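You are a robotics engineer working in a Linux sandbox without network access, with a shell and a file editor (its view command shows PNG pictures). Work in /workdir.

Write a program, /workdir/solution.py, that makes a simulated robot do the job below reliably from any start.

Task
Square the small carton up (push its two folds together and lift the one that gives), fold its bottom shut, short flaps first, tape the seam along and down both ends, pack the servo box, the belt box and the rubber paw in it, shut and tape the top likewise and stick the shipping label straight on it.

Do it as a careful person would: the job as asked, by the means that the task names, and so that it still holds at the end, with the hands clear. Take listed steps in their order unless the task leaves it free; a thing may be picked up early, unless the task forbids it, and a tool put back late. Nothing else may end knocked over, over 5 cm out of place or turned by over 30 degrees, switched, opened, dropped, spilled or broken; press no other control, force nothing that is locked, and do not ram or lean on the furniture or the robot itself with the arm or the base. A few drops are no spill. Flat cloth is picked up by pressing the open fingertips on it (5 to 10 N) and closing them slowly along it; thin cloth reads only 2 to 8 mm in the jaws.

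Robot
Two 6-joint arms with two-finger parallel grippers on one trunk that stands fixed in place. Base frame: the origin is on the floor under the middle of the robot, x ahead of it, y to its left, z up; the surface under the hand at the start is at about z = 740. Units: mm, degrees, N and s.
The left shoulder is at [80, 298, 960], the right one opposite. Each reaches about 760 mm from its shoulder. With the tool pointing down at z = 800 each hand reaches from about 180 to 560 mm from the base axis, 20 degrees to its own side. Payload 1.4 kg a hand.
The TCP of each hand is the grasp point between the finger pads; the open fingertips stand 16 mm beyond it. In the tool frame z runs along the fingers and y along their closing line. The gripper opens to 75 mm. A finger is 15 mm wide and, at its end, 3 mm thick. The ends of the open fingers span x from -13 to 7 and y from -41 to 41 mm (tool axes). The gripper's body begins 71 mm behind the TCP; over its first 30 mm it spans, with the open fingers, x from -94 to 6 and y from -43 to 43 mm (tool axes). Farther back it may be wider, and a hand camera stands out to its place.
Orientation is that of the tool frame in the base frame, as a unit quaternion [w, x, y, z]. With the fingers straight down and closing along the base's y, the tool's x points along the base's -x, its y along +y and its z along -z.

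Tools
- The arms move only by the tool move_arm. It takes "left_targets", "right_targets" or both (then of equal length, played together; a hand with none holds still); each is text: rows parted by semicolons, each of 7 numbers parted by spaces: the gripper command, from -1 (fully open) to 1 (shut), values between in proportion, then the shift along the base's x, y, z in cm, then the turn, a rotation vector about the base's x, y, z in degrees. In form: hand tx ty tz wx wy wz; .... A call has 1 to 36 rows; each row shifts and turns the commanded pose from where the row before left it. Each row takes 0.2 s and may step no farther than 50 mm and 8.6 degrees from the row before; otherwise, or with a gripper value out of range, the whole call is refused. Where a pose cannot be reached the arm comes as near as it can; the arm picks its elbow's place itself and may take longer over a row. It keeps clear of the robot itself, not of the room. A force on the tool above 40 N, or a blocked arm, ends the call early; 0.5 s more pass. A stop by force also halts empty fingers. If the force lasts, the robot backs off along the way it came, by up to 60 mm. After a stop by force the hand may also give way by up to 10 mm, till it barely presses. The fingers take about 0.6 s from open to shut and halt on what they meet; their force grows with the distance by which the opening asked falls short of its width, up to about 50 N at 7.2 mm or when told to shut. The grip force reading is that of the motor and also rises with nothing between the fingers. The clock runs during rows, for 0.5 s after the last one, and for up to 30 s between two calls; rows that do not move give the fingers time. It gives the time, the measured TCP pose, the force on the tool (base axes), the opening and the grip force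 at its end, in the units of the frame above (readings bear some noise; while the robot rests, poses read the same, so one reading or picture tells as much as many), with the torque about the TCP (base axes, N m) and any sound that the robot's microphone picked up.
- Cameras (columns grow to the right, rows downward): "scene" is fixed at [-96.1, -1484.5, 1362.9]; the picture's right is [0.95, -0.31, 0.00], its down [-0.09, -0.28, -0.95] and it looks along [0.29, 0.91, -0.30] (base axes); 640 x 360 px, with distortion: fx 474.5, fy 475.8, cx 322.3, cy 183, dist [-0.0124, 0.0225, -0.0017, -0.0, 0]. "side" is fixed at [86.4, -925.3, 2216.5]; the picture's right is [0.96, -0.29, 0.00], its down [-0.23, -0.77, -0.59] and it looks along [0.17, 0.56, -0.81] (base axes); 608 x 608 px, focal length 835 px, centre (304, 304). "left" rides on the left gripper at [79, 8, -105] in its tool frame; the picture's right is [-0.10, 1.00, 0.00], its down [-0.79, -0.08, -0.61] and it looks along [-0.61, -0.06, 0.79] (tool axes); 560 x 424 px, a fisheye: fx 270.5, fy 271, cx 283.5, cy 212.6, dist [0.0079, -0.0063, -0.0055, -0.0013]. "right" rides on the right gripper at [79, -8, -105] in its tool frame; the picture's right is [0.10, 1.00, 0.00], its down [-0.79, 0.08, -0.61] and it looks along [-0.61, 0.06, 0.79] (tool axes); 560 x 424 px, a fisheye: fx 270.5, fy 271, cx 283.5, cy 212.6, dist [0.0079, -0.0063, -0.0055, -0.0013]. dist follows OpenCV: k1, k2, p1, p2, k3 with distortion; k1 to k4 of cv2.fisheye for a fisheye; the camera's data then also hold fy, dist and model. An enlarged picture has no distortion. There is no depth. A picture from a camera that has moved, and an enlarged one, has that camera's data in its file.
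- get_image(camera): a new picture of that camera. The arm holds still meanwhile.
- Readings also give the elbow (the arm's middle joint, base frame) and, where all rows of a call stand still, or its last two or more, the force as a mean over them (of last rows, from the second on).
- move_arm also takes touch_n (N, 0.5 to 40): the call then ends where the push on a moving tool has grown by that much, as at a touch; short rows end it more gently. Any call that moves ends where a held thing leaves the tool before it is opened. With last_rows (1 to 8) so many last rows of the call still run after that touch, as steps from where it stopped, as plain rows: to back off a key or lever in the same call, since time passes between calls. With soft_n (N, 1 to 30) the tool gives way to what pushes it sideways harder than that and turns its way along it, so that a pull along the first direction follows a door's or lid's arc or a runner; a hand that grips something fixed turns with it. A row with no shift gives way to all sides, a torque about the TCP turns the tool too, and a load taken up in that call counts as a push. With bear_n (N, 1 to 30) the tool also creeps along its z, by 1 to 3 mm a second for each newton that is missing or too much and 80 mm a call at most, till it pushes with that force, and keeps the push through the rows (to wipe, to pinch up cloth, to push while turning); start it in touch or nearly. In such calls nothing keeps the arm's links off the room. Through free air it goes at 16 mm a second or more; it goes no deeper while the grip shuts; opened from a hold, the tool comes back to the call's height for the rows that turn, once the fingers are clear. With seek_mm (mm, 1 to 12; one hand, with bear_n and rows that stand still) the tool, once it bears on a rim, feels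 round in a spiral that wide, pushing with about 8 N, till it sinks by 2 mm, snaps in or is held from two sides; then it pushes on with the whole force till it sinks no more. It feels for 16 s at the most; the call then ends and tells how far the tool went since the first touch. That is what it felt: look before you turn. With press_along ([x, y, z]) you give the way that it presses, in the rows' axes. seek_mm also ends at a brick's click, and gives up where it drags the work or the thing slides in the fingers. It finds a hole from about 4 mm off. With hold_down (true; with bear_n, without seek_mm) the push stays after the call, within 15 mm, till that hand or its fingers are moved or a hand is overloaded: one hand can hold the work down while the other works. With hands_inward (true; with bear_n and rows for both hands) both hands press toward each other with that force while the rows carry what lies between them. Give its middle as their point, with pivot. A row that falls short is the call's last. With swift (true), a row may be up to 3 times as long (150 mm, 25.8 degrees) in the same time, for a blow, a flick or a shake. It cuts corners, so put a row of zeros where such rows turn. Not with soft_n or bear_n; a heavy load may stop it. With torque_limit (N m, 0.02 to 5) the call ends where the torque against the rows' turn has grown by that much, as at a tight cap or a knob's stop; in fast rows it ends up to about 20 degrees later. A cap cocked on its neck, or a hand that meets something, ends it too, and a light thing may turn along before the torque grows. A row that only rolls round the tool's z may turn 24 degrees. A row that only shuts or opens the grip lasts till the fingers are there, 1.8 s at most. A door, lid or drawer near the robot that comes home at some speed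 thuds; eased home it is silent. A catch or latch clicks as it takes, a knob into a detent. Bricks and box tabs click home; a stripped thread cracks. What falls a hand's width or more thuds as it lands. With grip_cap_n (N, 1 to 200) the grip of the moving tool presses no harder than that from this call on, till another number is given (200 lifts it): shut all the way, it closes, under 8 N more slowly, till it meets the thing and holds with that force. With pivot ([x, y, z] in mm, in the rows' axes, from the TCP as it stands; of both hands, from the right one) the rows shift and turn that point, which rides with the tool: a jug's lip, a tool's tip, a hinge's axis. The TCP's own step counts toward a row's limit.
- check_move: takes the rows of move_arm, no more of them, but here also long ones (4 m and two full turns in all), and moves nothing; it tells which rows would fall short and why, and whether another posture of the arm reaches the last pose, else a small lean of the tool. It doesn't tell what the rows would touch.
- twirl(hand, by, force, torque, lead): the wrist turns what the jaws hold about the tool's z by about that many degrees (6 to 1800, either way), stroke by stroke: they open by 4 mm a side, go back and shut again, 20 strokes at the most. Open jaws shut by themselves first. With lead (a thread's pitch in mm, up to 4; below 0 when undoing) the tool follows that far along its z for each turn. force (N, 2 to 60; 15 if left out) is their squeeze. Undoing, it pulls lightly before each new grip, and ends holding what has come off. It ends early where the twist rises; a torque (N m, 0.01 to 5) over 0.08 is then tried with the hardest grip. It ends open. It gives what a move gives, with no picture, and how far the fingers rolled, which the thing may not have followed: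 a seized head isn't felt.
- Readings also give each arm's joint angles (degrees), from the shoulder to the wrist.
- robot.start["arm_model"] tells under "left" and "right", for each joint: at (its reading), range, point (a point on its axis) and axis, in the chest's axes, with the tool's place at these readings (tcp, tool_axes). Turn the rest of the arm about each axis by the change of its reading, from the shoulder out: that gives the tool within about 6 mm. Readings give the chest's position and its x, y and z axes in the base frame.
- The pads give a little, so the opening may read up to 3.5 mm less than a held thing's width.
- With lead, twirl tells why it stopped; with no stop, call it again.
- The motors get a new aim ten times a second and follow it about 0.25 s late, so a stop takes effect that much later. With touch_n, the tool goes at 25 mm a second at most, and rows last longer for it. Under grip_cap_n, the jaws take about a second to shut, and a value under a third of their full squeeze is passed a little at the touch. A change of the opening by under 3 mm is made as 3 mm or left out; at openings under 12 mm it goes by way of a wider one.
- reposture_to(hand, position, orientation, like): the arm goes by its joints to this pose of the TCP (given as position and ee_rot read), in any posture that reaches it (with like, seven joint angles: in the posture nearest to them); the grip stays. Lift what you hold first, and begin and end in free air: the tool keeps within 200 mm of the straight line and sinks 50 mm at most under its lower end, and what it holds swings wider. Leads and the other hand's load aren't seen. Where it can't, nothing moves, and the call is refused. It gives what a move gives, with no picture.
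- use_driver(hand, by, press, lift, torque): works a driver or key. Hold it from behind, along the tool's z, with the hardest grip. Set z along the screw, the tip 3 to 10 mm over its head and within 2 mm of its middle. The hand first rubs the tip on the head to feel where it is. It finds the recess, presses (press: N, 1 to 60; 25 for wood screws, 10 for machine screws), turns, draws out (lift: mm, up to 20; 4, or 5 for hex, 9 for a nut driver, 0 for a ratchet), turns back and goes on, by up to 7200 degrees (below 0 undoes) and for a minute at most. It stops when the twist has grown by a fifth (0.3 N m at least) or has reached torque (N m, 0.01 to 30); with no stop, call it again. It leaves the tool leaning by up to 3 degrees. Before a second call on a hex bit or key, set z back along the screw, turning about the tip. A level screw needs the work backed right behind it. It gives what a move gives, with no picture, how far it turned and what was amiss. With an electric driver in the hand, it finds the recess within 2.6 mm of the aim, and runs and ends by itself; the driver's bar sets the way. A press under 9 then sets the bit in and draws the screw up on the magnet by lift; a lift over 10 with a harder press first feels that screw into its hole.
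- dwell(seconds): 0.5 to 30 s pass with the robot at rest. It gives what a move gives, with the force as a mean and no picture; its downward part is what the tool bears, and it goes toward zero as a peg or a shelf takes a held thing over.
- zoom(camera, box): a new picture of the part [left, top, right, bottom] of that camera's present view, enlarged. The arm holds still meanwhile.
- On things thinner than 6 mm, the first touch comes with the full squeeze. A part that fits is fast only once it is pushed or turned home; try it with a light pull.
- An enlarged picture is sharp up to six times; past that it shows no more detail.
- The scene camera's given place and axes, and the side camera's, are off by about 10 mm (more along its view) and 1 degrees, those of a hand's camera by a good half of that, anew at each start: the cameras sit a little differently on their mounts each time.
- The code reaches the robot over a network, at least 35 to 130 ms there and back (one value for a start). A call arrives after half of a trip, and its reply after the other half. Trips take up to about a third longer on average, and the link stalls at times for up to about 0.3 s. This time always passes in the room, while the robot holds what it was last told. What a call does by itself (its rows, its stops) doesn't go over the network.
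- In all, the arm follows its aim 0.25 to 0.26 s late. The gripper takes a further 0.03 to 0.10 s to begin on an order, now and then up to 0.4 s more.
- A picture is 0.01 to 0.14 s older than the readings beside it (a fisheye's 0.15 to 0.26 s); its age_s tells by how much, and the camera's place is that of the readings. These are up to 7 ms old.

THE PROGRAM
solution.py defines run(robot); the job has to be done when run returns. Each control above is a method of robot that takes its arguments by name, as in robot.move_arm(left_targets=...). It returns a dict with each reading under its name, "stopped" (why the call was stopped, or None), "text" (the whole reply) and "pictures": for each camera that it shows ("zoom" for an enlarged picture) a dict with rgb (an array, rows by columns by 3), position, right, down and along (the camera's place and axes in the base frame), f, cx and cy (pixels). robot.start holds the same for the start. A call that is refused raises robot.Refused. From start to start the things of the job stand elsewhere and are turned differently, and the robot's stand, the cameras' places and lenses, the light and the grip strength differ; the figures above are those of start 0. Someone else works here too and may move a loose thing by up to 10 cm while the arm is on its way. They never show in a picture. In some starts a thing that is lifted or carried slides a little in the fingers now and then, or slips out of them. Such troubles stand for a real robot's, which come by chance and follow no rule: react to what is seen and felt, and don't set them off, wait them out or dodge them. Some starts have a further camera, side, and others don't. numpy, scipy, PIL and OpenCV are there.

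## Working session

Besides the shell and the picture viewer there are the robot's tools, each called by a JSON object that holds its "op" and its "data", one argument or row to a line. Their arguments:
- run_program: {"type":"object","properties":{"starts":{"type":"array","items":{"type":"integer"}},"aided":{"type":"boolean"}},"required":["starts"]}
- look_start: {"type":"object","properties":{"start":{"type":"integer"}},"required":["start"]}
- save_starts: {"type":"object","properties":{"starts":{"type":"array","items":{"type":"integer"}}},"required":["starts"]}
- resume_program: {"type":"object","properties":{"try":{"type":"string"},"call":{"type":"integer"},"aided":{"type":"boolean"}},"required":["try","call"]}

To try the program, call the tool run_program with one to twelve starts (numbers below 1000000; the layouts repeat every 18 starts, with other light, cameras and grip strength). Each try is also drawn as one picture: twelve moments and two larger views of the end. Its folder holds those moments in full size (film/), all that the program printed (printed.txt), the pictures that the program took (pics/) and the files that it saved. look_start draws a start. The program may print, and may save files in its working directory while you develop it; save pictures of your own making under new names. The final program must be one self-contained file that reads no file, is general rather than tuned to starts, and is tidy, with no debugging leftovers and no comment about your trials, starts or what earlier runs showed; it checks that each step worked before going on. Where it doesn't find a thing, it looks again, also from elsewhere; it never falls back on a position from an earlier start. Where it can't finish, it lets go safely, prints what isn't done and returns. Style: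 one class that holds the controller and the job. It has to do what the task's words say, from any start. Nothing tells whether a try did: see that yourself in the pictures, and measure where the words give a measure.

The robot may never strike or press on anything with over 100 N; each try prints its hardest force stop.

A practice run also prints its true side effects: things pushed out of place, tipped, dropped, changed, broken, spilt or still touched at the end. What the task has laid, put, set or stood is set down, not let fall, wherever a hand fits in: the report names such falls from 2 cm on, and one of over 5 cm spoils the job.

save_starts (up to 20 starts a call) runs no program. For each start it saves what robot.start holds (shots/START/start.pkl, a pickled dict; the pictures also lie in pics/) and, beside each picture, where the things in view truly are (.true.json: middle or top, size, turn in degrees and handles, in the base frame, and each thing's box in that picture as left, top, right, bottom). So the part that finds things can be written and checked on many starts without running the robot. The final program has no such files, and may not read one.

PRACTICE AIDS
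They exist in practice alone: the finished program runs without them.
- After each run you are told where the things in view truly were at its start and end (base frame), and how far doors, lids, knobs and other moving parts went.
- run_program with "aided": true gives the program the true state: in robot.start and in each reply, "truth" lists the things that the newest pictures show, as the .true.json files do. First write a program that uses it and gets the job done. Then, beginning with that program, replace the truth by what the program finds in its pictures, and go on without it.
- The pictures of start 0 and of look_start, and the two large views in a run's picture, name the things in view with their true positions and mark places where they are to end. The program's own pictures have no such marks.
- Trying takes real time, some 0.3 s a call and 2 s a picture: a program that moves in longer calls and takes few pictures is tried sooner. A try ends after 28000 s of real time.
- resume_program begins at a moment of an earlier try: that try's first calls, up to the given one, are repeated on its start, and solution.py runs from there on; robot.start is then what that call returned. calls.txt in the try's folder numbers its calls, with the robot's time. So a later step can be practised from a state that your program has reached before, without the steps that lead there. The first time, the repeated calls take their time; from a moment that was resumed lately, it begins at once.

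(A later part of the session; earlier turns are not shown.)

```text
truly, parts that move: small carton front bottom flap turns from 90 (shut) to 0 (open) degrees: 0 at the start, -21 to 90.6 on the way, 90 at the end; small carton left bottom flap turns from 90 (shut) to 0 (open) degrees: 0 at the start, 0 to 168.9 on the way, 89.7 at the end; small carton back bottom flap turns from 90 (shut) to 0 (open) degrees: 0 at the start, -14.3 to 90.5 on the way, 90 at the end; small carton right bottom flap turns from 90 (shut) to 0 (open) degrees: -0 at the start, -1.8 to 169.8 on the way, 89.7 at the end; small carton left wall turns from 90 (shut) to 0 (open) degrees: 2 at the start, 2 to 135 on the way, 87.4 at the end; small carton back wall turns from 90 (shut) to 0 (open) degrees: 178 at the start, 45 to 178 on the way, 92.6 at the end; small carton right wall turns from 90 (shut) to 0 (open) degrees: 2 at the start, 2 to 135 on the way, 87.4 at the end; small carton left top flap turns from 90 (shut) to 0 (open) degrees: 0 at the start, 0 to 170.1 on the way, 99.1 at the end
the left hand cannot reach [285. -23. 948.]; looking again
the left hand cannot reach [285. -23. 948.]; looking again
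The carton is packed, taped and labelled.

start 35: the program ran to its end; ended at 1741 s after 861 calls; force stops 0; side effects: none; picture: runs/072_start35/film.png
truly, at the start (base frame, mm): servo box middle [446.0, 312.0, 764.0], turned 87.0 degrees; small carton inside top [456.0, 43.0, 818.0], turned -106.0 degrees; belt box middle [369.0, 371.0, 761.0], turned 82.0 degrees; rubber paw middle [454.0, 415.0, 764.0], turned -96.0 degrees; shipping label middle [601.0, 333.0, 815.0], turned -114.0 degrees; small carton back bottom flap middle [372.0, -88.0, 751.0], turned to 0.0 degrees (shut 90.0, open 0.0); small carton front bottom flap middle [413.0, 56.0, 742.0], turned to 0.0 degrees (shut 90.0, open 0.0); small carton left bottom flap middle [427.0, 88.0, 748.0], turned to 0.0 degrees (shut 90.0, open 0.0); small carton right bottom flap middle [366.0, -123.0, 744.0], turned to -0.0 degrees (shut 90.0, open 0.0); order board middle [413.0, 367.0, 744.0], turned 84.0 degrees; small carton back wall middle [455.0, -112.0, 751.0], turned to 178.0 degrees (shut 90.0, open 0.0); small carton left wall middle [506.0, 65.0, 748.0], turned to 2.0 degrees (shut 90.0, open 0.0); small carton right wall middle [445.0, -146.0, 744.0], turned to 2.0 degrees (shut 90.0, open 0.0); small carton back top flap middle [538.0, -136.0, 751.0], turned to 0.0 degrees (shut 90.0, open 0.0); small carton front top flap middle [579.0, 8.0, 742.0], turned to 0.0 degrees (shut 90.0, open 0.0); small carton left top flap middle [585.0, 42.0, 748.0], turned to 0.0 degrees (shut 90.0, open 0.0)
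truly, at the end (base frame, mm): small carton middle [486.0, -6.0, 790.0], turned -47.0 degrees; servo box middle [420.0, -93.0, 762.0], turned -47.0 degrees; small carton inside top [430.0, -58.0, 748.0], turned -47.0 degrees; belt box middle [456.0, -40.0, 760.0], turned 132.0 degrees; rubber paw middle [379.0, -55.0, 764.0], turned 19.0 degrees; shipping label middle [409.0, -78.0, 840.0], turned -138.0 degrees; small carton front top flap middle [458.0, -32.0, 838.0], turned to 90.5 degrees (shut 90.0, open 0.0); small carton left top flap middle [382.0, -5.0, 828.0], turned to 99.5 degrees (shut 90.0, open 0.0); small carton back top flap middle [406.0, -89.0, 838.0], turned to 90.3 degrees (shut 90.0, open 0.0); small carton right top flap middle [482.0, -116.0, 828.0], turned to 99.6 degrees (shut 90.0, open 0.0); small carton left wall middle [356.0, 21.0, 790.0], turned to 87.4 degrees (shut 90.0, open 0.0); small carton back wall middle [378.0, -115.0, 790.0], turned to 92.6 degrees (shut 90.0, open 0.0); small carton left bottom flap middle [383.0, -5.0, 745.0], turned to 89.7 degrees (shut 90.0, open 0.0); small carton right wall middle [508.0, -142.0, 790.0], turned to 87.4 degrees (shut 90.0, open 0.0); small carton front bottom flap middle [458.0, -32.0, 742.0], turned to 90.0 degrees (shut 90.0, open 0.0); small carton back bottom flap middle [406.0, -89.0, 742.0], turned to 90.0 degrees (shut 90.0, open 0.0)
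truly, parts that move: small carton back bottom flap turns from 90 (shut) to 0 (open) degrees: 0 at the start, -11.8 to 90.5 on the way, 90 at the end; small carton front bottom flap turns from 90 (shut) to 0 (open) degrees: 0 at the start, -19.4 to 90.6 on the way, 90 at the end; small carton left bottom flap turns from 90 (shut) to 0 (open) degrees: 0 at the start, 0 to 169 on the way, 89.7 at the end; small carton right bottom flap turns from 90 (shut) to 0 (open) degrees: -0 at the start, -2.8 to 170.2 on the way, 89.7 at the end; small carton back wall turns from 90 (shut) to 0 (open) degrees: 178 at the start, 45 to 178 on the way, 92.6 at the end; small carton left wall turns from 90 (shut) to 0 (open) degrees: 2 at the start, 2 to 135 on the way, 87.4 at the end; small carton right wall turns from 90 (shut) to 0 (open) degrees: 2 at the start, 2 to 135 on the way, 87.4 at the end; small carton back top flap turns from 90 (shut) to 0 (open) degrees: 0 at the start, -21.6 to 90.6 on the way, 90.3 at the end
The carton is packed, taped and labelled.

start 18: the program ran to its end; ended at 1668 s after 846 calls; force stops 0; side effects: none; picture: runs/072_start18/film.png
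truly, at the start (base frame, mm): small carton middle [419.0, -71.0, 742.0], turned -84.0 degrees; servo box middle [389.0, 237.0, 764.0], turned 114.0 degrees; small carton inside top [378.0, -75.0, 818.0], turned -84.0 degrees; belt box middle [294.0, 255.0, 761.0], turned 109.0 degrees; rubber paw middle [349.0, 333.0, 764.0], turned -69.0 degrees; shipping label middle [541.0, 209.0, 815.0], turned -98.0 degrees; order board middle [335.0, 271.0, 744.0], turned 111.0 degrees; small carton left bottom flap middle [334.0, -44.0, 748.0], turned to 0.0 degrees (shut 90.0, open 0.0); small carton front bottom flap middle [333.0, -80.0, 742.0], turned to 0.0 degrees (shut 90.0, open 0.0); small carton left wall middle [416.0, -36.0, 748.0], turned to 2.0 degrees (shut 90.0, open 0.0); small carton back bottom flap middle [348.0, -229.0, 751.0], turned to 0.0 degrees (shut 90.0, open 0.0); label feeder middle [567.0, 205.0, 777.0], turned -98.0 degrees; small carton left top flap middle [498.0, -28.0, 748.0], turned to 0.0 degrees (shut 90.0, open 0.0); small carton right bottom flap middle [356.0, -263.0, 744.0], turned to -0.0 degrees (shut 90.0, open 0.0); small carton back wall middle [434.0, -220.0, 751.0], turned to 178.0 degrees (shut 90.0, open 0.0); small carton front top flap middle [505.0, -63.0, 742.0], turned to 0.0 degrees (shut 90.0, open 0.0)
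truly, at the end (base frame, mm): small carton middle [463.0, -10.0, 790.0], turned -32.0 degrees; servo box middle [433.0, -112.0, 762.0], turned -37.0 degrees; small carton inside top [422.0, -75.0, 748.0], turned -32.0 degrees; belt box middle [445.0, -49.0, 760.0], turned -31.0 degrees; shipping label middle [541.0, 209.0, 815.0], turned -98.0 degrees; small carton back top flap middle [400.0, -116.0, 861.0], turned to 53.2 degrees (shut 90.0, open 0.0); small carton left top flap middle [361.0, -35.0, 826.0], turned to 101.7 degrees (shut 90.0, open 0.0); small carton front top flap middle [447.0, -36.0, 861.0], turned to 53.1 degrees (shut 90.0, open 0.0); small carton left wall middle [329.0, -16.0, 790.0], turned to 88.6 degrees (shut 90.0, open 0.0); small carton back wall middle [384.0, -142.0, 790.0], turned to 91.4 degrees (shut 90.0, open 0.0); small carton right top flap middle [485.0, -116.0, 835.0], turned to 88.2 degrees (shut 90.0, open 0.0); small carton left bottom flap middle [362.0, -36.0, 745.0], turned to 89.7 degrees (shut 90.0, open 0.0); small carton back bottom flap middle [404.0, -110.0, 742.0], turned to 90.0 degrees (shut 90.0, open 0.0); small carton right wall middle [518.0, -136.0, 790.0], turned to 88.6 degrees (shut 90.0, open 0.0); small carton front bottom flap middle [443.0, -42.0, 742.0], turned to 90.0 degrees (shut 90.0, open 0.0); small carton right bottom flap middle [485.0, -116.0, 745.0], turned to 89.7 degrees (shut 90.0, open 0.0)
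truly, parts that move: small carton left bottom flap turns from 90 (shut) to 0 (open) degrees: 0 at the start, 0 to 169 on the way, 89.7 at the end; small carton front bottom flap turns from 90 (shut) to 0 (open) degrees: 0 at the start, -20.2 to 90.5 on the way, 90 at the end; small carton left wall turns from 90 (shut) to 0 (open) degrees: 2 at the start, 2 to 135 on the way, 88.6 at the end; small carton back bottom flap turns from 90 (shut) to 0 (open) degrees: 0 at the start, -13.3 to 90.5 on the way, 90 at the end; small carton left top flap turns from 90 (shut) to 0 (open) degrees: 0 at the start, -2.2 to 168.8 on the way, 101.7 at the end; small carton right bottom flap turns from 90 (shut) to 0 (open) degrees: -0 at the start, -1.3 to 168.1 on the way, 89.7 at the end; small carton back wall turns from 90 (shut) to 0 (open) degrees: 178 at the start, 45 to 178 on the way, 91.4 at the end; small carton front top flap turns from 90 (shut) to 0 (open) degrees: 0 at the start, -15.4 to 90.2 on the way, 53.1 at the end
the servo box is not in the jaws; looking again
a move ended early: the right hand has lost what it held; looking again
the tape gun lies out of reach; looking again
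the tape gun lies out of reach; looking again
the tape gun lies out of reach; looking again
the tape gun lies out of reach; looking again
the tape gun lies out of reach; looking again
5 tries did not do it; looking again
the tape gun lies out of reach; looking again
the tape gun lies out of reach; looking again
the tape gun lies out of reach; looking again
the tape gun lies out of reach; looking again
the tape gun lies out of reach; looking again
5 tries did not do it; looking again
the tape gun lies out of reach; looking again
the tape gun lies out of reach; looking again
the tape gun lies out of reach; looking again
the tape gun lies out of reach; looking again
the tape gun lies out of reach; looking again
5 tries did not do it; looking again
Could not tape the top: 4 tries did not do it. Not done: tape the top; put the tape gun back; stick the label on.

start 23: the program ran to its end; ended at 1722 s after 818 calls; force stops 0; side effects: none; picture: runs/072_start23/film.png
truly, at the start (base frame, mm): small carton middle [440.0, -31.0, 742.0], turned -99.0 degrees; servo box middle [340.0, 317.0, 764.0], turned -87.0 degrees; small carton inside top [399.0, -24.0, 818.0], turned -99.0 degrees; belt box middle [422.0, 265.0, 761.0], turned -92.0 degrees; rubber paw middle [342.0, 213.0, 764.0], turned 90.0 degrees; shipping label middle [536.0, 204.0, 815.0], turned -105.0 degrees; small carton front bottom flap middle [355.0, -17.0, 742.0], turned to 0.0 degrees (shut 90.0, open 0.0); small carton left bottom flap middle [365.0, 17.0, 748.0], turned to 0.0 degrees (shut 90.0, open 0.0); small carton back bottom flap middle [330.0, -165.0, 751.0], turned to 0.0 degrees (shut 90.0, open 0.0); small carton right bottom flap middle [328.0, -200.0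, 744.0], turned to -0.0 degrees (shut 90.0, open 0.0); small carton left wall middle [446.0, 4.0, 748.0], turned to 2.0 degrees (shut 90.0, open 0.0); small carton back wall middle [415.0, -179.0, 751.0], turned to 178.0 degrees (shut 90.0, open 0.0); small carton right wall middle [410.0, -214.0, 744.0], turned to 2.0 degrees (shut 90.0, open 0.0); order board middle [378.0, 265.0, 744.0], turned -90.0 degrees; small carton left top flap middle [527.0, -10.0, 748.0], turned to 0.0 degrees (shut 90.0, open 0.0); small carton front top flap middle [525.0, -45.0, 742.0], turned to 0.0 degrees (shut 90.0, open 0.0)
truly, at the end (base frame, mm): small carton middle [486.0, -7.0, 790.0], turned -48.0 degrees; servo box middle [420.0, -92.0, 762.0], turned -48.0 degrees; small carton inside top [429.0, -58.0, 748.0], turned -48.0 degrees; belt box middle [455.0, -36.0, 760.0], turned -50.0 degrees; rubber paw middle [378.0, -47.0, 764.0], turned -56.0 degrees; shipping label middle [410.0, -81.0, 841.0], turned -138.0 degrees; small carton left top flap middle [383.0, -4.0, 828.0], turned to 100.0 degrees (shut 90.0, open 0.0); small carton front top flap middle [457.0, -32.0, 838.0], turned to 90.4 degrees (shut 90.0, open 0.0); small carton back top flap middle [404.0, -88.0, 838.0], turned to 90.1 degrees (shut 90.0, open 0.0); small carton right top flap middle [479.0, -117.0, 827.0], turned to 100.5 degrees (shut 90.0, open 0.0); small carton left wall middle [356.0, 23.0, 790.0], turned to 87.4 degrees (shut 90.0, open 0.0); small carton back wall middle [375.0, -114.0, 790.0], turned to 92.6 degrees (shut 90.0, open 0.0); small carton right wall middle [505.0, -144.0, 790.0], turned to 87.4 degrees (shut 90.0, open 0.0); small carton left bottom flap middle [383.0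, -4.0, 745.0], turned to 89.7 degrees (shut 90.0, open 0.0); small carton front bottom flap middle [457.0, -32.0, 742.0], turned to 90.0 degrees (shut 90.0, open 0.0); small carton back bottom flap middle [404.0, -88.0, 742.0], turned to 90.0 degrees (shut 90.0, open 0.0)
truly, parts that move: small carton front bottom flap turns from 90 (shut) to 0 (open) degrees: 0 at the start, -19.3 to 90.6 on the way, 90 at the end; small carton left bottom flap turns from 90 (shut) to 0 (open) degrees: 0 at the start, 0 to 168.4 on the way, 89.7 at the end; small carton back bottom flap turns from 90 (shut) to 0 (open) degrees: 0 at the start, -13.8 to 90.6 on the way, 90 at the end; small carton right bottom flap turns from 90 (shut) to 0 (open) degrees: -0 at the start, -1.5 to 169.7 on the way, 89.7 at the end; small carton left wall turns from 90 (shut) to 0 (open) degrees: 2 at the start, 2 to 135 on the way, 87.4 at the end; small carton back wall turns from 90 (shut) to 0 (open) degrees: 178 at the start, 45 to 178 on the way, 92.6 at the end; small carton right wall turns from 90 (shut) to 0 (open) degrees: 2 at the start, 2 to 135 on the way, 87.4 at the end; small carton left top flap turns from 90 (shut) to 0 (open) degrees: 0 at the start, 0 to 168.2 on the way, 100 at the end
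The carton is packed, taped and labelled.

start 20: the program ran to its end; ended at 1122 s after 549 calls; force stops 0; side effects: none; picture: runs/072_start20/film.png
truly, at the start (base frame, mm): servo box middle [440.0, 171.0, 764.0], turned 150.0 degrees; small carton inside top [510.0, -51.0, 818.0], turned -179.0 degrees; belt box middle [352.0, 130.0, 761.0], turned 145.0 degrees; rubber paw middle [352.0, 225.0, 764.0], turned -33.0 degrees; shipping label middle [552.0, 205.0, 815.0], turned -90.0 degrees; small carton back wall middle [361.0, -97.0, 751.0], turned to 178.0 degrees (shut 90.0, open 0.0); small carton right wall middle [326.0, -98.0, 744.0], turned to 2.0 degrees (shut 90.0, open 0.0); order board middle [376.0, 167.0, 744.0], turned 147.0 degrees; small carton back top flap middle [363.0, -183.0, 751.0], turned to 0.0 degrees (shut 90.0, open 0.0); small carton right top flap middle [328.0, -180.0, 744.0], turned to -0.0 degrees (shut 90.0, open 0.0); small carton right bottom flap middle [324.0, -15.0, 744.0], turned to -0.0 degrees (shut 90.0, open 0.0); small carton back bottom flap middle [359.0, -11.0, 751.0], turned to 0.0 degrees (shut 90.0, open 0.0); small carton front top flap middle [513.0, -179.0, 742.0], turned to 0.0 degrees (shut 90.0, open 0.0); small carton front bottom flap middle [509.0, -7.0, 742.0], turned to 0.0 degrees (shut 90.0, open 0.0); small carton left wall middle [546.0, -92.0, 748.0], turned to 2.0 degrees (shut 90.0, open 0.0); small carton left top flap middle [548.0, -175.0, 748.0], turned to 0.0 degrees (shut 90.0, open 0.0)
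truly, at the end (base frame, mm): small carton middle [433.0, -153.0, 790.0], turned -136.0 degrees; servo box middle [447.0, 199.0, 764.0], turned 147.0 degrees; small carton inside top [380.0, -98.0, 748.0], turned -136.0 degrees; belt box middle [352.0, 130.0, 761.0], turned 145.0 degrees; rubber paw middle [351.0, 226.0, 764.0], turned -33.0 degrees; shipping label middle [552.0, 205.0, 815.0], turned -90.0 degrees; order board middle [376.0, 167.0, 744.0], turned 147.0 degrees; small carton right top flap middle [297.0, -179.0, 872.0], turned to -0.3 degrees (shut 90.0, open 0.0); label feeder middle [578.0, 205.0, 777.0], turned -90.0 degrees; small carton left top flap middle [458.0, -23.0, 872.0], turned to 0.0 degrees (shut 90.0, open 0.0); small carton front top flap middle [433.0, -153.0, 876.0], turned to 0.9 degrees (shut 90.0, open 0.0); small carton right wall middle [297.0, -178.0, 790.0], turned to 87.4 degrees (shut 90.0, open 0.0); small carton back top flap middle [322.0, -48.0, 876.0], turned to 1.2 degrees (shut 90.0, open 0.0); small carton left wall middle [458.0, -23.0, 790.0], turned to 87.4 degrees (shut 90.0, open 0.0); red tape gun middle [456.0, -612.0, 769.0], turned 27.0 degrees; small carton right bottom flap middle [323.0, -151.0, 750.0], turned to 96.0 degrees (shut 90.0, open 0.0)
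truly, parts that move: small carton back wall turns from 90 (shut) to 0 (open) degrees: 178 at the start, 45 to 178 on the way, 92.6 at the end; small carton right wall turns from 90 (shut) to 0 (open) degrees: 2 at the start, 2 to 135 on the way, 87.4 at the end; small carton back top flap turns from 90 (shut) to 0 (open) degrees: 0 at the start, -0.7 to 3.6 on the way, 1.2 at the end; small carton right top flap turns from 90 (shut) to 0 (open) degrees: -0 at the start, -3.2 to 1 on the way, -0.3 at the end; small carton right bottom flap turns from 90 (shut) to 0 (open) degrees: -0 at the start, -3.1 to 169.1 on the way, 96 at the end; small carton back bottom flap turns from 90 (shut) to 0 (open) degrees: 0 at the start, -15 to 90.5 on the way, 90.2 at the end; small carton front top flap turns from 90 (shut) to 0 (open) degrees: 0 at the start, -0.8 to 2.7 on the way, 0.9 at the end; small carton front bottom flap turns from 90 (shut) to 0 (open) degrees: 0 at the start, -18.7 to 90.6 on the way, 90.4 at the end
the servo box is not in the jaws; looking again
the servo box is not in the jaws; looking again
the servo box is not in the jaws; looking again
the servo box is not in the jaws; looking again
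the servo box is not in the jaws; looking again
Could not pack the servo box, the belt box and the rubber paw: 5 tries did not do it. Not done: pack the servo box, the belt box and the rubber paw; turn the carton to shut its top; fold the short flaps of the top; fold the long flaps of the top; tape the top; put the tape gun back; stick the label on.

start 22: the program ran to its end; ended at 1649 s after 817 calls; force stops 0; side effects: none; picture: runs/072_start22/film.png
truly, at the start (base frame, mm): servo box middle [435.0, 254.0, 764.0], turned 94.0 degrees; small carton inside top [467.0, 46.0, 818.0], turned -93.0 degrees; belt box middle [352.0, 305.0, 761.0], turned 89.0 degrees; rubber paw middle [431.0, 358.0, 764.0], turned -89.0 degrees; shipping label middle [585.0, 303.0, 815.0], turned -91.0 degrees; small carton back bottom flap middle [416.0, -102.0, 751.0], turned to 0.0 degrees (shut 90.0, open 0.0); small carton right bottom flap middle [418.0, -137.0, 744.0], turned to -0.0 degrees (shut 90.0, open 0.0); small carton front bottom flap middle [423.0, 48.0, 742.0], turned to 0.0 degrees (shut 90.0, open 0.0); order board middle [396.0, 305.0, 744.0], turned 91.0 degrees; small carton left bottom flap middle [429.0, 83.0, 748.0], turned to 0.0 degrees (shut 90.0, open 0.0); small carton back wall middle [502.0, -106.0, 751.0], turned to 178.0 degrees (shut 90.0, open 0.0); small carton right wall middle [500.0, -141.0, 744.0], turned to 2.0 degrees (shut 90.0, open 0.0); small carton left wall middle [511.0, 79.0, 748.0], turned to 2.0 degrees (shut 90.0, open 0.0); small carton back top flap middle [588.0, -110.0, 751.0], turned to 0.0 degrees (shut 90.0, open 0.0); small carton right top flap middle [582.0, -145.0, 744.0], turned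 to -0.0 degrees (shut 90.0, open 0.0); small carton front top flap middle [595.0, 39.0, 742.0], turned to 0.0 degrees (shut 90.0, open 0.0)
truly, at the end (base frame, mm): small carton middle [470.0, 27.0, 790.0], turned -29.0 degrees; servo box middle [438.0, -78.0, 762.0], turned 153.0 degrees; small carton inside top [433.0, -40.0, 748.0], turned -29.0 degrees; belt box middle [452.0, -16.0, 760.0], turned -28.0 degrees; rubber paw middle [386.0, -46.0, 764.0], turned 61.0 degrees; shipping label middle [585.0, 303.0, 815.0], turned -91.0 degrees; small carton left top flap middle [372.0, -4.0, 828.0], turned to 98.9 degrees (shut 90.0, open 0.0); small carton front top flap middle [452.0, -7.0, 838.0], turned to 90.5 degrees (shut 90.0, open 0.0); red tape gun middle [608.0, -481.0, 769.0], turned 98.0 degrees; small carton back top flap middle [420.0, -77.0, 838.0], turned to 90.3 degrees (shut 90.0, open 0.0); small carton left wall middle [338.0, 12.0, 790.0], turned to 87.4 degrees (shut 90.0, open 0.0); small carton right top flap middle [500.0, -79.0, 829.0], turned to 97.0 degrees (shut 90.0, open 0.0); small carton left bottom flap middle [372.0, -5.0, 745.0], turned to 89.7 degrees (shut 90.0, open 0.0); small carton back wall middle [401.0, -111.0, 790.0], turned to 92.6 degrees (shut 90.0, open 0.0); small carton front bottom flap middle [452.0, -7.0, 742.0], turned to 90.0 degrees (shut 90.0, open 0.0); small carton back bottom flap middle [420.0, -77.0, 742.0], turned to 90.0 degrees (shut 90.0, open 0.0)
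truly, parts that move: small carton back bottom flap turns from 90 (shut) to 0 (open) degrees: 0 at the start, -13.1 to 90.5 on the way, 90 at the end; small carton right bottom flap turns from 90 (shut) to 0 (open) degrees: -0 at the start, -0.5 to 167.6 on the way, 89.7 at the end; small carton front bottom flap turns from 90 (shut) to 0 (open) degrees: 0 at the start, -19.8 to 90.6 on the way, 90 at the end; small carton left bottom flap turns from 90 (shut) to 0 (open) degrees: 0 at the start, 0 to 169.5 on the way, 89.7 at the end; small carton back wall turns from 90 (shut) to 0 (open) degrees: 178 at the start, 45 to 178 on the way, 92.6 at the end; small carton right wall turns from 90 (shut) to 0 (open) degrees: 2 at the start, 2 to 135 on the way, 87.4 at the end; small carton left wall turns from 90 (shut) to 0 (open) degrees: 2 at the start, 2 to 135 on the way, 87.4 at the end; small carton back top flap turns from 90 (shut) to 0 (open) degrees: 0 at the start, -19.6 to 90.5 on the way, 90.3 at the end
a move ended early: the left hand has lost what it held; looking again
a move ended early: the right hand has lost what it held; looking again
the tape gun lies out of reach; looking again
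the tape gun lies out of reach; looking again
the tape gun lies out of reach; looking again
the tape gun lies out of reach; looking again
the tape gun lies out of reach; looking again
Could not put the tape gun back: 5 tries did not do it. Not done: put the tape gun back; stick the label on.

start 25: the program ran to its end; ended at 1706 s after 812 calls; force stops 0; side effects: none; picture: runs/072_start25/film.png
truly, at the start (base frame, mm): small carton middle [489.0, -31.0, 742.0], turned -83.0 degrees; servo box middle [396.0, 315.0, 764.0], turned -91.0 degrees; small carton inside top [447.0, -37.0, 818.0], turned -83.0 degrees; belt box middle [475.0, 258.0, 761.0], turned -96.0 degrees; rubber paw middle [391.0, 211.0, 764.0], turned 86.0 degrees; shipping label middle [657.0, 262.0, 815.0], turned -120.0 degrees; small carton left bottom flap middle [403.0, -7.0, 748.0], turned to 0.0 degrees (shut 90.0, open 0.0); small carton front bottom flap middle [404.0, -42.0, 742.0], turned to 0.0 degrees (shut 90.0, open 0.0); small carton back bottom flap middle [423.0, -191.0, 751.0], turned to 0.0 degrees (shut 90.0, open 0.0); small carton left wall middle [485.0, 4.0, 748.0], turned to 2.0 degrees (shut 90.0, open 0.0); small carton right bottom flap middle [431.0, -225.0, 744.0], turned to -0.0 degrees (shut 90.0, open 0.0); shop rag middle [133.0, 822.0, 961.0], its own corners [[244.0, 708.0, 961.0], [249.0, 926.0, 961.0], [29.0, 932.0, 961.0], [24.0, 714.0, 961.0]], 100% lying open; top tool chest drawer middle [-50.0, 667.0, 872.0], slid to 0.0 (shut 0.0, open 375.0); small carton back wall middle [508.0, -180.0, 751.0], turned to 178.0 degrees (shut 90.0, open 0.0); small carton right wall middle [513.0, -215.0, 744.0], turned to 2.0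 degrees (shut 90.0, open 0.0); small carton left top flap middle [566.0, 14.0, 748.0], turned to 0.0 degrees (shut 90.0, open 0.0)
truly, at the end (base frame, mm): small carton middle [488.0, -22.0, 790.0], turned -49.0 degrees; servo box middle [420.0, -107.0, 762.0], turned 131.0 degrees; small carton inside top [430.0, -72.0, 748.0], turned -49.0 degrees; belt box middle [457.0, -53.0, 760.0], turned 132.0 degrees; rubber paw middle [383.0, -65.0, 764.0], turned -80.0 degrees; shipping label middle [410.0, -97.0, 841.0], turned -139.0 degrees; small carton back top flap middle [405.0, -102.0, 838.0], turned to 90.3 degrees (shut 90.0, open 0.0); small carton left top flap middle [384.0, -18.0, 828.0], turned to 98.9 degrees (shut 90.0, open 0.0); small carton front top flap middle [459.0, -47.0, 838.0], turned to 90.4 degrees (shut 90.0, open 0.0); small carton right top flap middle [479.0, -132.0, 829.0], turned to 97.2 degrees (shut 90.0, open 0.0); small carton left wall middle [358.0, 10.0, 790.0], turned to 87.4 degrees (shut 90.0, open 0.0); small carton back wall middle [376.0, -127.0, 790.0], turned to 92.6 degrees (shut 90.0, open 0.0); small carton right wall middle [505.0, -159.0, 790.0], turned to 87.4 degrees (shut 90.0, open 0.0); small carton left bottom flap middle [385.0, -18.0, 745.0], turned to 89.7 degrees (shut 90.0, open 0.0); small carton back bottom flap middle [405.0, -102.0, 742.0], turned to 90.0 degrees (shut 90.0, open 0.0); small carton front bottom flap middle [459.0, -47.0, 742.0], turned to 90.0 degrees (shut 90.0, open 0.0)
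truly, parts that move: small carton left bottom flap turns from 90 (shut) to 0 (open) degrees: 0 at the start, 0 to 169.9 on the way, 89.7 at the end; small carton front bottom flap turns from 90 (shut) to 0 (open) degrees: 0 at the start, -19.7 to 90.6 on the way, 90 at the end; small carton back bottom flap turns from 90 (shut) to 0 (open) degrees: 0 at the start, -12.5 to 90.5 on the way, 90 at the end; small carton left wall turns from 90 (shut) to 0 (open) degrees: 2 at the start, 2 to 135 on the way, 87.4 at the end; small carton right bottom flap turns from 90 (shut) to 0 (open) degrees: -0 at the start, -2.4 to 170.4 on the way, 89.7 at the end; top tool chest drawer slides from 0 (shut) to 375 (open) mm: 0 at the start, 0 to 0 on the way, 0 at the end; small carton back wall turns from 90 (shut) to 0 (open) degrees: 178 at the start, 45 to 178 on the way, 92.6 at the end; small carton right wall turns from 90 (shut) to 0 (open) degrees: 2 at the start, 2 to 135 on the way, 87.4 at the end
The carton is packed, taped and labelled.

start 28: the program ran to its end; ended at 1848 s after 911 calls; force stops 1, the hardest at 40 N; side effects: none; picture: runs/072_start28/film.png
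truly, at the start (base frame, mm): small carton middle [418.0, -88.0, 742.0], turned -109.0 degrees; servo box middle [379.0, 203.0, 764.0], turned -173.0 degrees; small carton inside top [378.0, -75.0, 818.0], turned -109.0 degrees; belt box middle [332.0, 118.0, 761.0], turned -178.0 degrees; rubber paw middle [275.0, 194.0, 764.0], turned 4.0 degrees; shipping label middle [532.0, 199.0, 815.0], turned -113.0 degrees; small carton left bottom flap middle [351.0, -29.0, 748.0], turned to 0.0 degrees (shut 90.0, open 0.0); small carton front bottom flap middle [336.0, -61.0, 742.0], turned to 0.0 degrees (shut 90.0, open 0.0); small carton back bottom flap middle [289.0, -203.0, 751.0], turned to 0.0 degrees (shut 90.0, open 0.0); small carton left wall middle [430.0, -55.0, 748.0], turned to 2.0 degrees (shut 90.0, open 0.0); small carton right bottom flap middle [281.0, -237.0, 744.0], turned to -0.0 degrees (shut 90.0, open 0.0); small carton back wall middle [371.0, -230.0, 751.0], turned to 178.0 degrees (shut 90.0, open 0.0); order board middle [329.0, 161.0, 744.0], turned -176.0 degrees; small carton right wall middle [360.0, -264.0, 744.0], turned to 2.0 degrees (shut 90.0, open 0.0); small carton left top flap middle [508.0, -81.0, 748.0], turned to 0.0 degrees (shut 90.0, open 0.0); small carton front top flap middle [500.0, -115.0, 742.0], turned to 0.0 degrees (shut 90.0, open 0.0)
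truly, at the end (base frame, mm): small carton middle [477.0, -35.0, 790.0], turned -50.0 degrees; servo box middle [407.0, -127.0, 762.0], turned -49.0 degrees; small carton inside top [418.0, -85.0, 748.0], turned -50.0 degrees; belt box middle [440.0, -63.0, 760.0], turned -53.0 degrees; rubber paw middle [382.0, -79.0, 763.0], turned 82.0 degrees; shipping label middle [399.0, -110.0, 840.0], turned -139.0 degrees; small carton left top flap middle [374.0, -30.0, 828.0], turned to 98.6 degrees (shut 90.0, open 0.0); small carton front top flap middle [448.0, -60.0, 838.0], turned to 90.2 degrees (shut 90.0, open 0.0); small carton back top flap middle [393.0, -115.0, 838.0], turned to 90.2 degrees (shut 90.0, open 0.0); small carton left wall middle [348.0, -2.0, 790.0], turned to 87.4 degrees (shut 90.0, open 0.0); small carton right top flap middle [467.0, -145.0, 830.0], turned to 96.4 degrees (shut 90.0, open 0.0); small carton back wall middle [364.0, -140.0, 790.0], turned to 92.6 degrees (shut 90.0, open 0.0); small carton left bottom flap middle [374.0, -30.0, 745.0], turned to 89.7 degrees (shut 90.0, open 0.0); small carton front bottom flap middle [448.0, -60.0, 742.0], turned to 90.0 degrees (shut 90.0, open 0.0); small carton right wall middle [493.0, -173.0, 790.0], turned to 87.4 degrees (shut 90.0, open 0.0); small carton back bottom flap middle [393.0, -115.0, 742.0], turned to 90.0 degrees (shut 90.0, open 0.0)
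truly, parts that move: small carton left bottom flap turns from 90 (shut) to 0 (open) degrees: 0 at the start, 0 to 169.2 on the way, 89.7 at the end; small carton front bottom flap turns from 90 (shut) to 0 (open) degrees: 0 at the start, -19.6 to 90.6 on the way, 90 at the end; small carton back bottom flap turns from 90 (shut) to 0 (open) degrees: 0 at the start, -12.8 to 90.4 on the way, 90 at the end; small carton left wall turns from 90 (shut) to 0 (open) degrees: 2 at the start, 2 to 135.1 on the way, 87.4 at the end; small carton right bottom flap turns from 90 (shut) to 0 (open) degrees: -0 at the start, -1.2 to 169.9 on the way, 89.7 at the end; small carton back wall turns from 90 (shut) to 0 (open) degrees: 178 at the start, 45 to 178 on the way, 92.6 at the end; small carton right wall turns from 90 (shut) to 0 (open) degrees: 2 at the start, 2 to 135.1 on the way, 87.4 at the end; small carton left top flap turns from 90 (shut) to 0 (open) degrees: 0 at the start, -1.5 to 169 on the way, 98.6 at the end
a move ended early: stopped in row 4 (left hand): the force on the tool passed its limit at 40 N (the readings are from after the stop); the commanded pose is now the measured one; looking again
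The carton is packed, taped and labelled.

start 29: the program ran to its end; ended at 787 s after 373 calls; force stops 0; side effects: none; picture: runs/072_start29/film.png
truly, at the start (base frame, mm): small carton middle [446.0, -114.0, 742.0], turned -115.0 degrees; servo box middle [414.0, 139.0, 764.0], turned 98.0 degrees; small carton inside top [408.0, -96.0, 818.0], turned -115.0 degrees; belt box middle [328.0, 183.0, 761.0], turned 93.0 degrees; rubber paw middle [403.0, 242.0, 764.0], turned -85.0 degrees; shipping label middle [560.0, 187.0, 815.0], turned -85.0 degrees; order board middle [372.0, 187.0, 744.0], turned 95.0 degrees; small carton front bottom flap middle [368.0, -77.0, 742.0], turned to 0.0 degrees (shut 90.0, open 0.0); small carton left bottom flap middle [387.0, -47.0, 748.0], turned to 0.0 degrees (shut 90.0, open 0.0); small carton back bottom flap middle [304.0, -213.0, 751.0], turned to 0.0 degrees (shut 90.0, open 0.0); small carton left wall middle [461.0, -82.0, 748.0], turned to 2.0 degrees (shut 90.0, open 0.0); small carton right bottom flap middle [292.0, -246.0, 744.0], turned to -0.0 degrees (shut 90.0, open 0.0); small carton back wall middle [382.0, -250.0, 751.0], turned to 178.0 degrees (shut 90.0, open 0.0); small carton right wall middle [367.0, -282.0, 744.0], turned to 2.0 degrees (shut 90.0, open 0.0); small carton front top flap middle [524.0, -151.0, 742.0], turned to 0.0 degrees (shut 90.0, open 0.0); label feeder middle [586.0, 190.0, 777.0], turned -85.0 degrees
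truly, at the end (base frame, mm): small carton middle [388.0, -147.0, 864.0], turned -30.0 degrees; servo box middle [414.0, 139.0, 764.0], turned 98.0 degrees; small carton inside top [427.0, -81.0, 906.0], turned -30.0 degrees; belt box middle [328.0, 183.0, 761.0], turned 93.0 degrees; rubber paw middle [403.0, 242.0, 764.0], turned -85.0 degrees; shipping label middle [560.0, 187.0, 815.0], turned -85.0 degrees; small carton left bottom flap middle [365.0, -47.0, 902.0], turned to 99.2 degrees (shut 90.0, open 0.0); small carton left wall middle [333.0, -26.0, 864.0], turned to 87.4 degrees (shut 90.0, open 0.0); small carton back bottom flap middle [456.0, -45.0, 935.0], turned to 53.1 degrees (shut 90.0, open 0.0); small carton front bottom flap middle [403.0, -121.0, 935.0], turned to 53.4 degrees (shut 90.0, open 0.0); small carton back wall middle [471.0, -18.0, 864.0], turned to 92.6 degrees (shut 90.0, open 0.0); small carton left top flap middle [333.0, -26.0, 782.0], turned to 0.0 degrees (shut 90.0, open 0.0); small carton right bottom flap middle [494.0, -119.0, 902.0], turned to 99.4 degrees (shut 90.0, open 0.0); small carton back top flap middle [471.0, -19.0, 778.0], turned to 1.1 degrees (shut 90.0, open 0.0); small carton front top flap middle [388.0, -147.0, 778.0], turned to 1.0 degrees (shut 90.0, open 0.0); order board middle [372.0, 187.0, 744.0], turned 95.0 degrees
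truly, parts that move: small carton front bottom flap turns from 90 (shut) to 0 (open) degrees: 0 at the start, -20.5 to 90.5 on the way, 53.4 at the end; small carton left bottom flap turns from 90 (shut) to 0 (open) degrees: 0 at the start, 0 to 169.2 on the way, 99.2 at the end; small carton back bottom flap turns from 90 (shut) to 0 (open) degrees: 0 at the start, -14.1 to 90 on the way, 53.1 at the end; small carton left wall turns from 90 (shut) to 0 (open) degrees: 2 at the start, 2 to 135 on the way, 87.4 at the end; small carton right bottom flap turns from 90 (shut) to 0 (open) degrees: -0 at the start, -2.8 to 170.9 on the way, 99.4 at the end; small carton back wall turns from 90 (shut) to 0 (open) degrees: 178 at the start, 45 to 178 on the way, 92.6 at the end; small carton right wall turns from 90 (shut) to 0 (open) degrees: 2 at the start, 2 to 135 on the way, 87.4 at the end; small carton front top flap turns from 90 (shut) to 0 (open) degrees: 0 at the start, -0.4 to 3 on the way, 1 at the end
a move ended early: the right hand has lost what it held; looking again
the tape gun lies out of reach; looking again
the tape gun lies out of reach; looking again
the tape gun lies out of reach; looking again
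the tape gun lies out of reach; looking again
the tape gun lies out of reach; looking again
5 tries did not do it; looking again
Could not tape the bottom: a move ended early: right hand out of reach, approached as far as the arm can: row 2 (row 2: the arm would meet the robot's body; short by 4.0 mm and 2.0. Not done: tape the bottom; tip the carton over; stand it on its bottom; turn it for packing; pack the servo box, the belt box and the rubber paw; turn the carton to shut its top; fold the short flaps of the top; fold the long flaps of the top; tape the top; put the tape gun back; stick the label on.

start 31: the program ran to its end; ended at 1639 s after 802 calls; force stops 0; side effects: none; picture: runs/072_start31/film.png
truly, at the start (base frame, mm): small carton middle [450.0, -66.0, 742.0], turned -80.0 degrees; servo box middle [404.0, 185.0, 764.0], turned 78.0 degrees; small carton inside top [408.0, -73.0, 818.0], turned -80.0 degrees; belt box middle [338.0, 256.0, 761.0], turned 73.0 degrees; rubber paw middle [429.0, 286.0, 764.0], turned -105.0 degrees; shipping label middle [559.0, 215.0, 815.0], turned -64.0 degrees; order board middle [381.0, 245.0, 744.0], turned 75.0 degrees; small carton left bottom flap middle [363.0, -45.0, 748.0], turned to 0.0 degrees (shut 90.0, open 0.0); small carton front bottom flap middle [365.0, -81.0, 742.0], turned to 0.0 degrees (shut 90.0, open 0.0); small carton back bottom flap middle [391.0, -228.0, 751.0], turned to 0.0 degrees (shut 90.0, open 0.0); small carton left wall middle [444.0, -31.0, 748.0], turned to 2.0 degrees (shut 90.0, open 0.0); small carton right bottom flap middle [401.0, -262.0, 744.0], turned to -0.0 degrees (shut 90.0, open 0.0); small carton back wall middle [476.0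, -214.0, 751.0], turned to 178.0 degrees (shut 90.0, open 0.0); label feeder middle [582.0, 226.0, 777.0], turned -64.0 degrees; small carton left top flap middle [525.0, -17.0, 748.0], turned to 0.0 degrees (shut 90.0, open 0.0); small carton right wall middle [482.0, -248.0, 744.0], turned to 2.0 degrees (shut 90.0, open 0.0)
truly, at the end (base frame, mm): small carton middle [488.0, 14.0, 790.0], turned -44.0 degrees; servo box middle [430.0, -76.0, 762.0], turned 138.0 degrees; small carton inside top [435.0, -42.0, 748.0], turned -44.0 degrees; belt box middle [460.0, -16.0, 760.0], turned 134.0 degrees; rubber paw middle [391.0, -34.0, 764.0], turned 26.0 degrees; shipping label middle [408.0, 150.0, 748.0], turned 3.0 degrees; small carton back top flap middle [413.0, -74.0, 838.0], turned to 90.2 degrees (shut 90.0, open 0.0); small carton front top flap middle [461.0, -14.0, 838.0], turned to 90.5 degrees (shut 90.0, open 0.0); small carton right top flap middle [490.0, -96.0, 831.0], turned to 94.2 degrees (shut 90.0, open 0.0); small carton back wall middle [387.0, -102.0, 790.0], turned to 92.6 degrees (shut 90.0, open 0.0); small carton left top flap middle [384.0, 8.0, 828.0], turned to 99.6 degrees (shut 90.0, open 0.0); label feeder middle [582.0, 226.0, 777.0], turned -64.0 degrees; small carton left wall middle [356.0, 33.0, 790.0], turned to 87.4 degrees (shut 90.0, open 0.0); small carton right wall middle [518.0, -121.0, 790.0], turned to 87.4 degrees (shut 90.0, open 0.0); small carton back bottom flap middle [413.0, -74.0, 742.0], turned to 90.0 degrees (shut 90.0, open 0.0); order board middle [381.0, 245.0, 744.0], turned 75.0 degrees
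truly, parts that move: small carton left bottom flap turns from 90 (shut) to 0 (open) degrees: 0 at the start, 0 to 170.4 on the way, 89.7 at the end; small carton front bottom flap turns from 90 (shut) to 0 (open) degrees: 0 at the start, -20 to 90.6 on the way, 90 at the end; small carton back bottom flap turns from 90 (shut) to 0 (open) degrees: 0 at the start, -13.8 to 90.5 on the way, 90 at the end; small carton left wall turns from 90 (shut) to 0 (open) degrees: 2 at the start, 2 to 135 on the way, 87.4 at the end; small carton right bottom flap turns from 90 (shut) to 0 (open) degrees: -0 at the start, -0.8 to 169.1 on the way, 89.7 at the end; small carton back wall turns from 90 (shut) to 0 (open) degrees: 178 at the start, 45 to 178 on the way, 92.6 at the end; small carton left top flap turns from 90 (shut) to 0 (open) degrees: 0 at the start, 0 to 167.9 on the way, 99.6 at the end; small carton right wall turns from 90 (shut) to 0 (open) degrees: 2 at the start, 2 to 135 on the way, 87.4 at the end
the label has stayed on the feeder; looking again
Could not stick the label on: the label is not to be seen. Not done: stick the label on.
```

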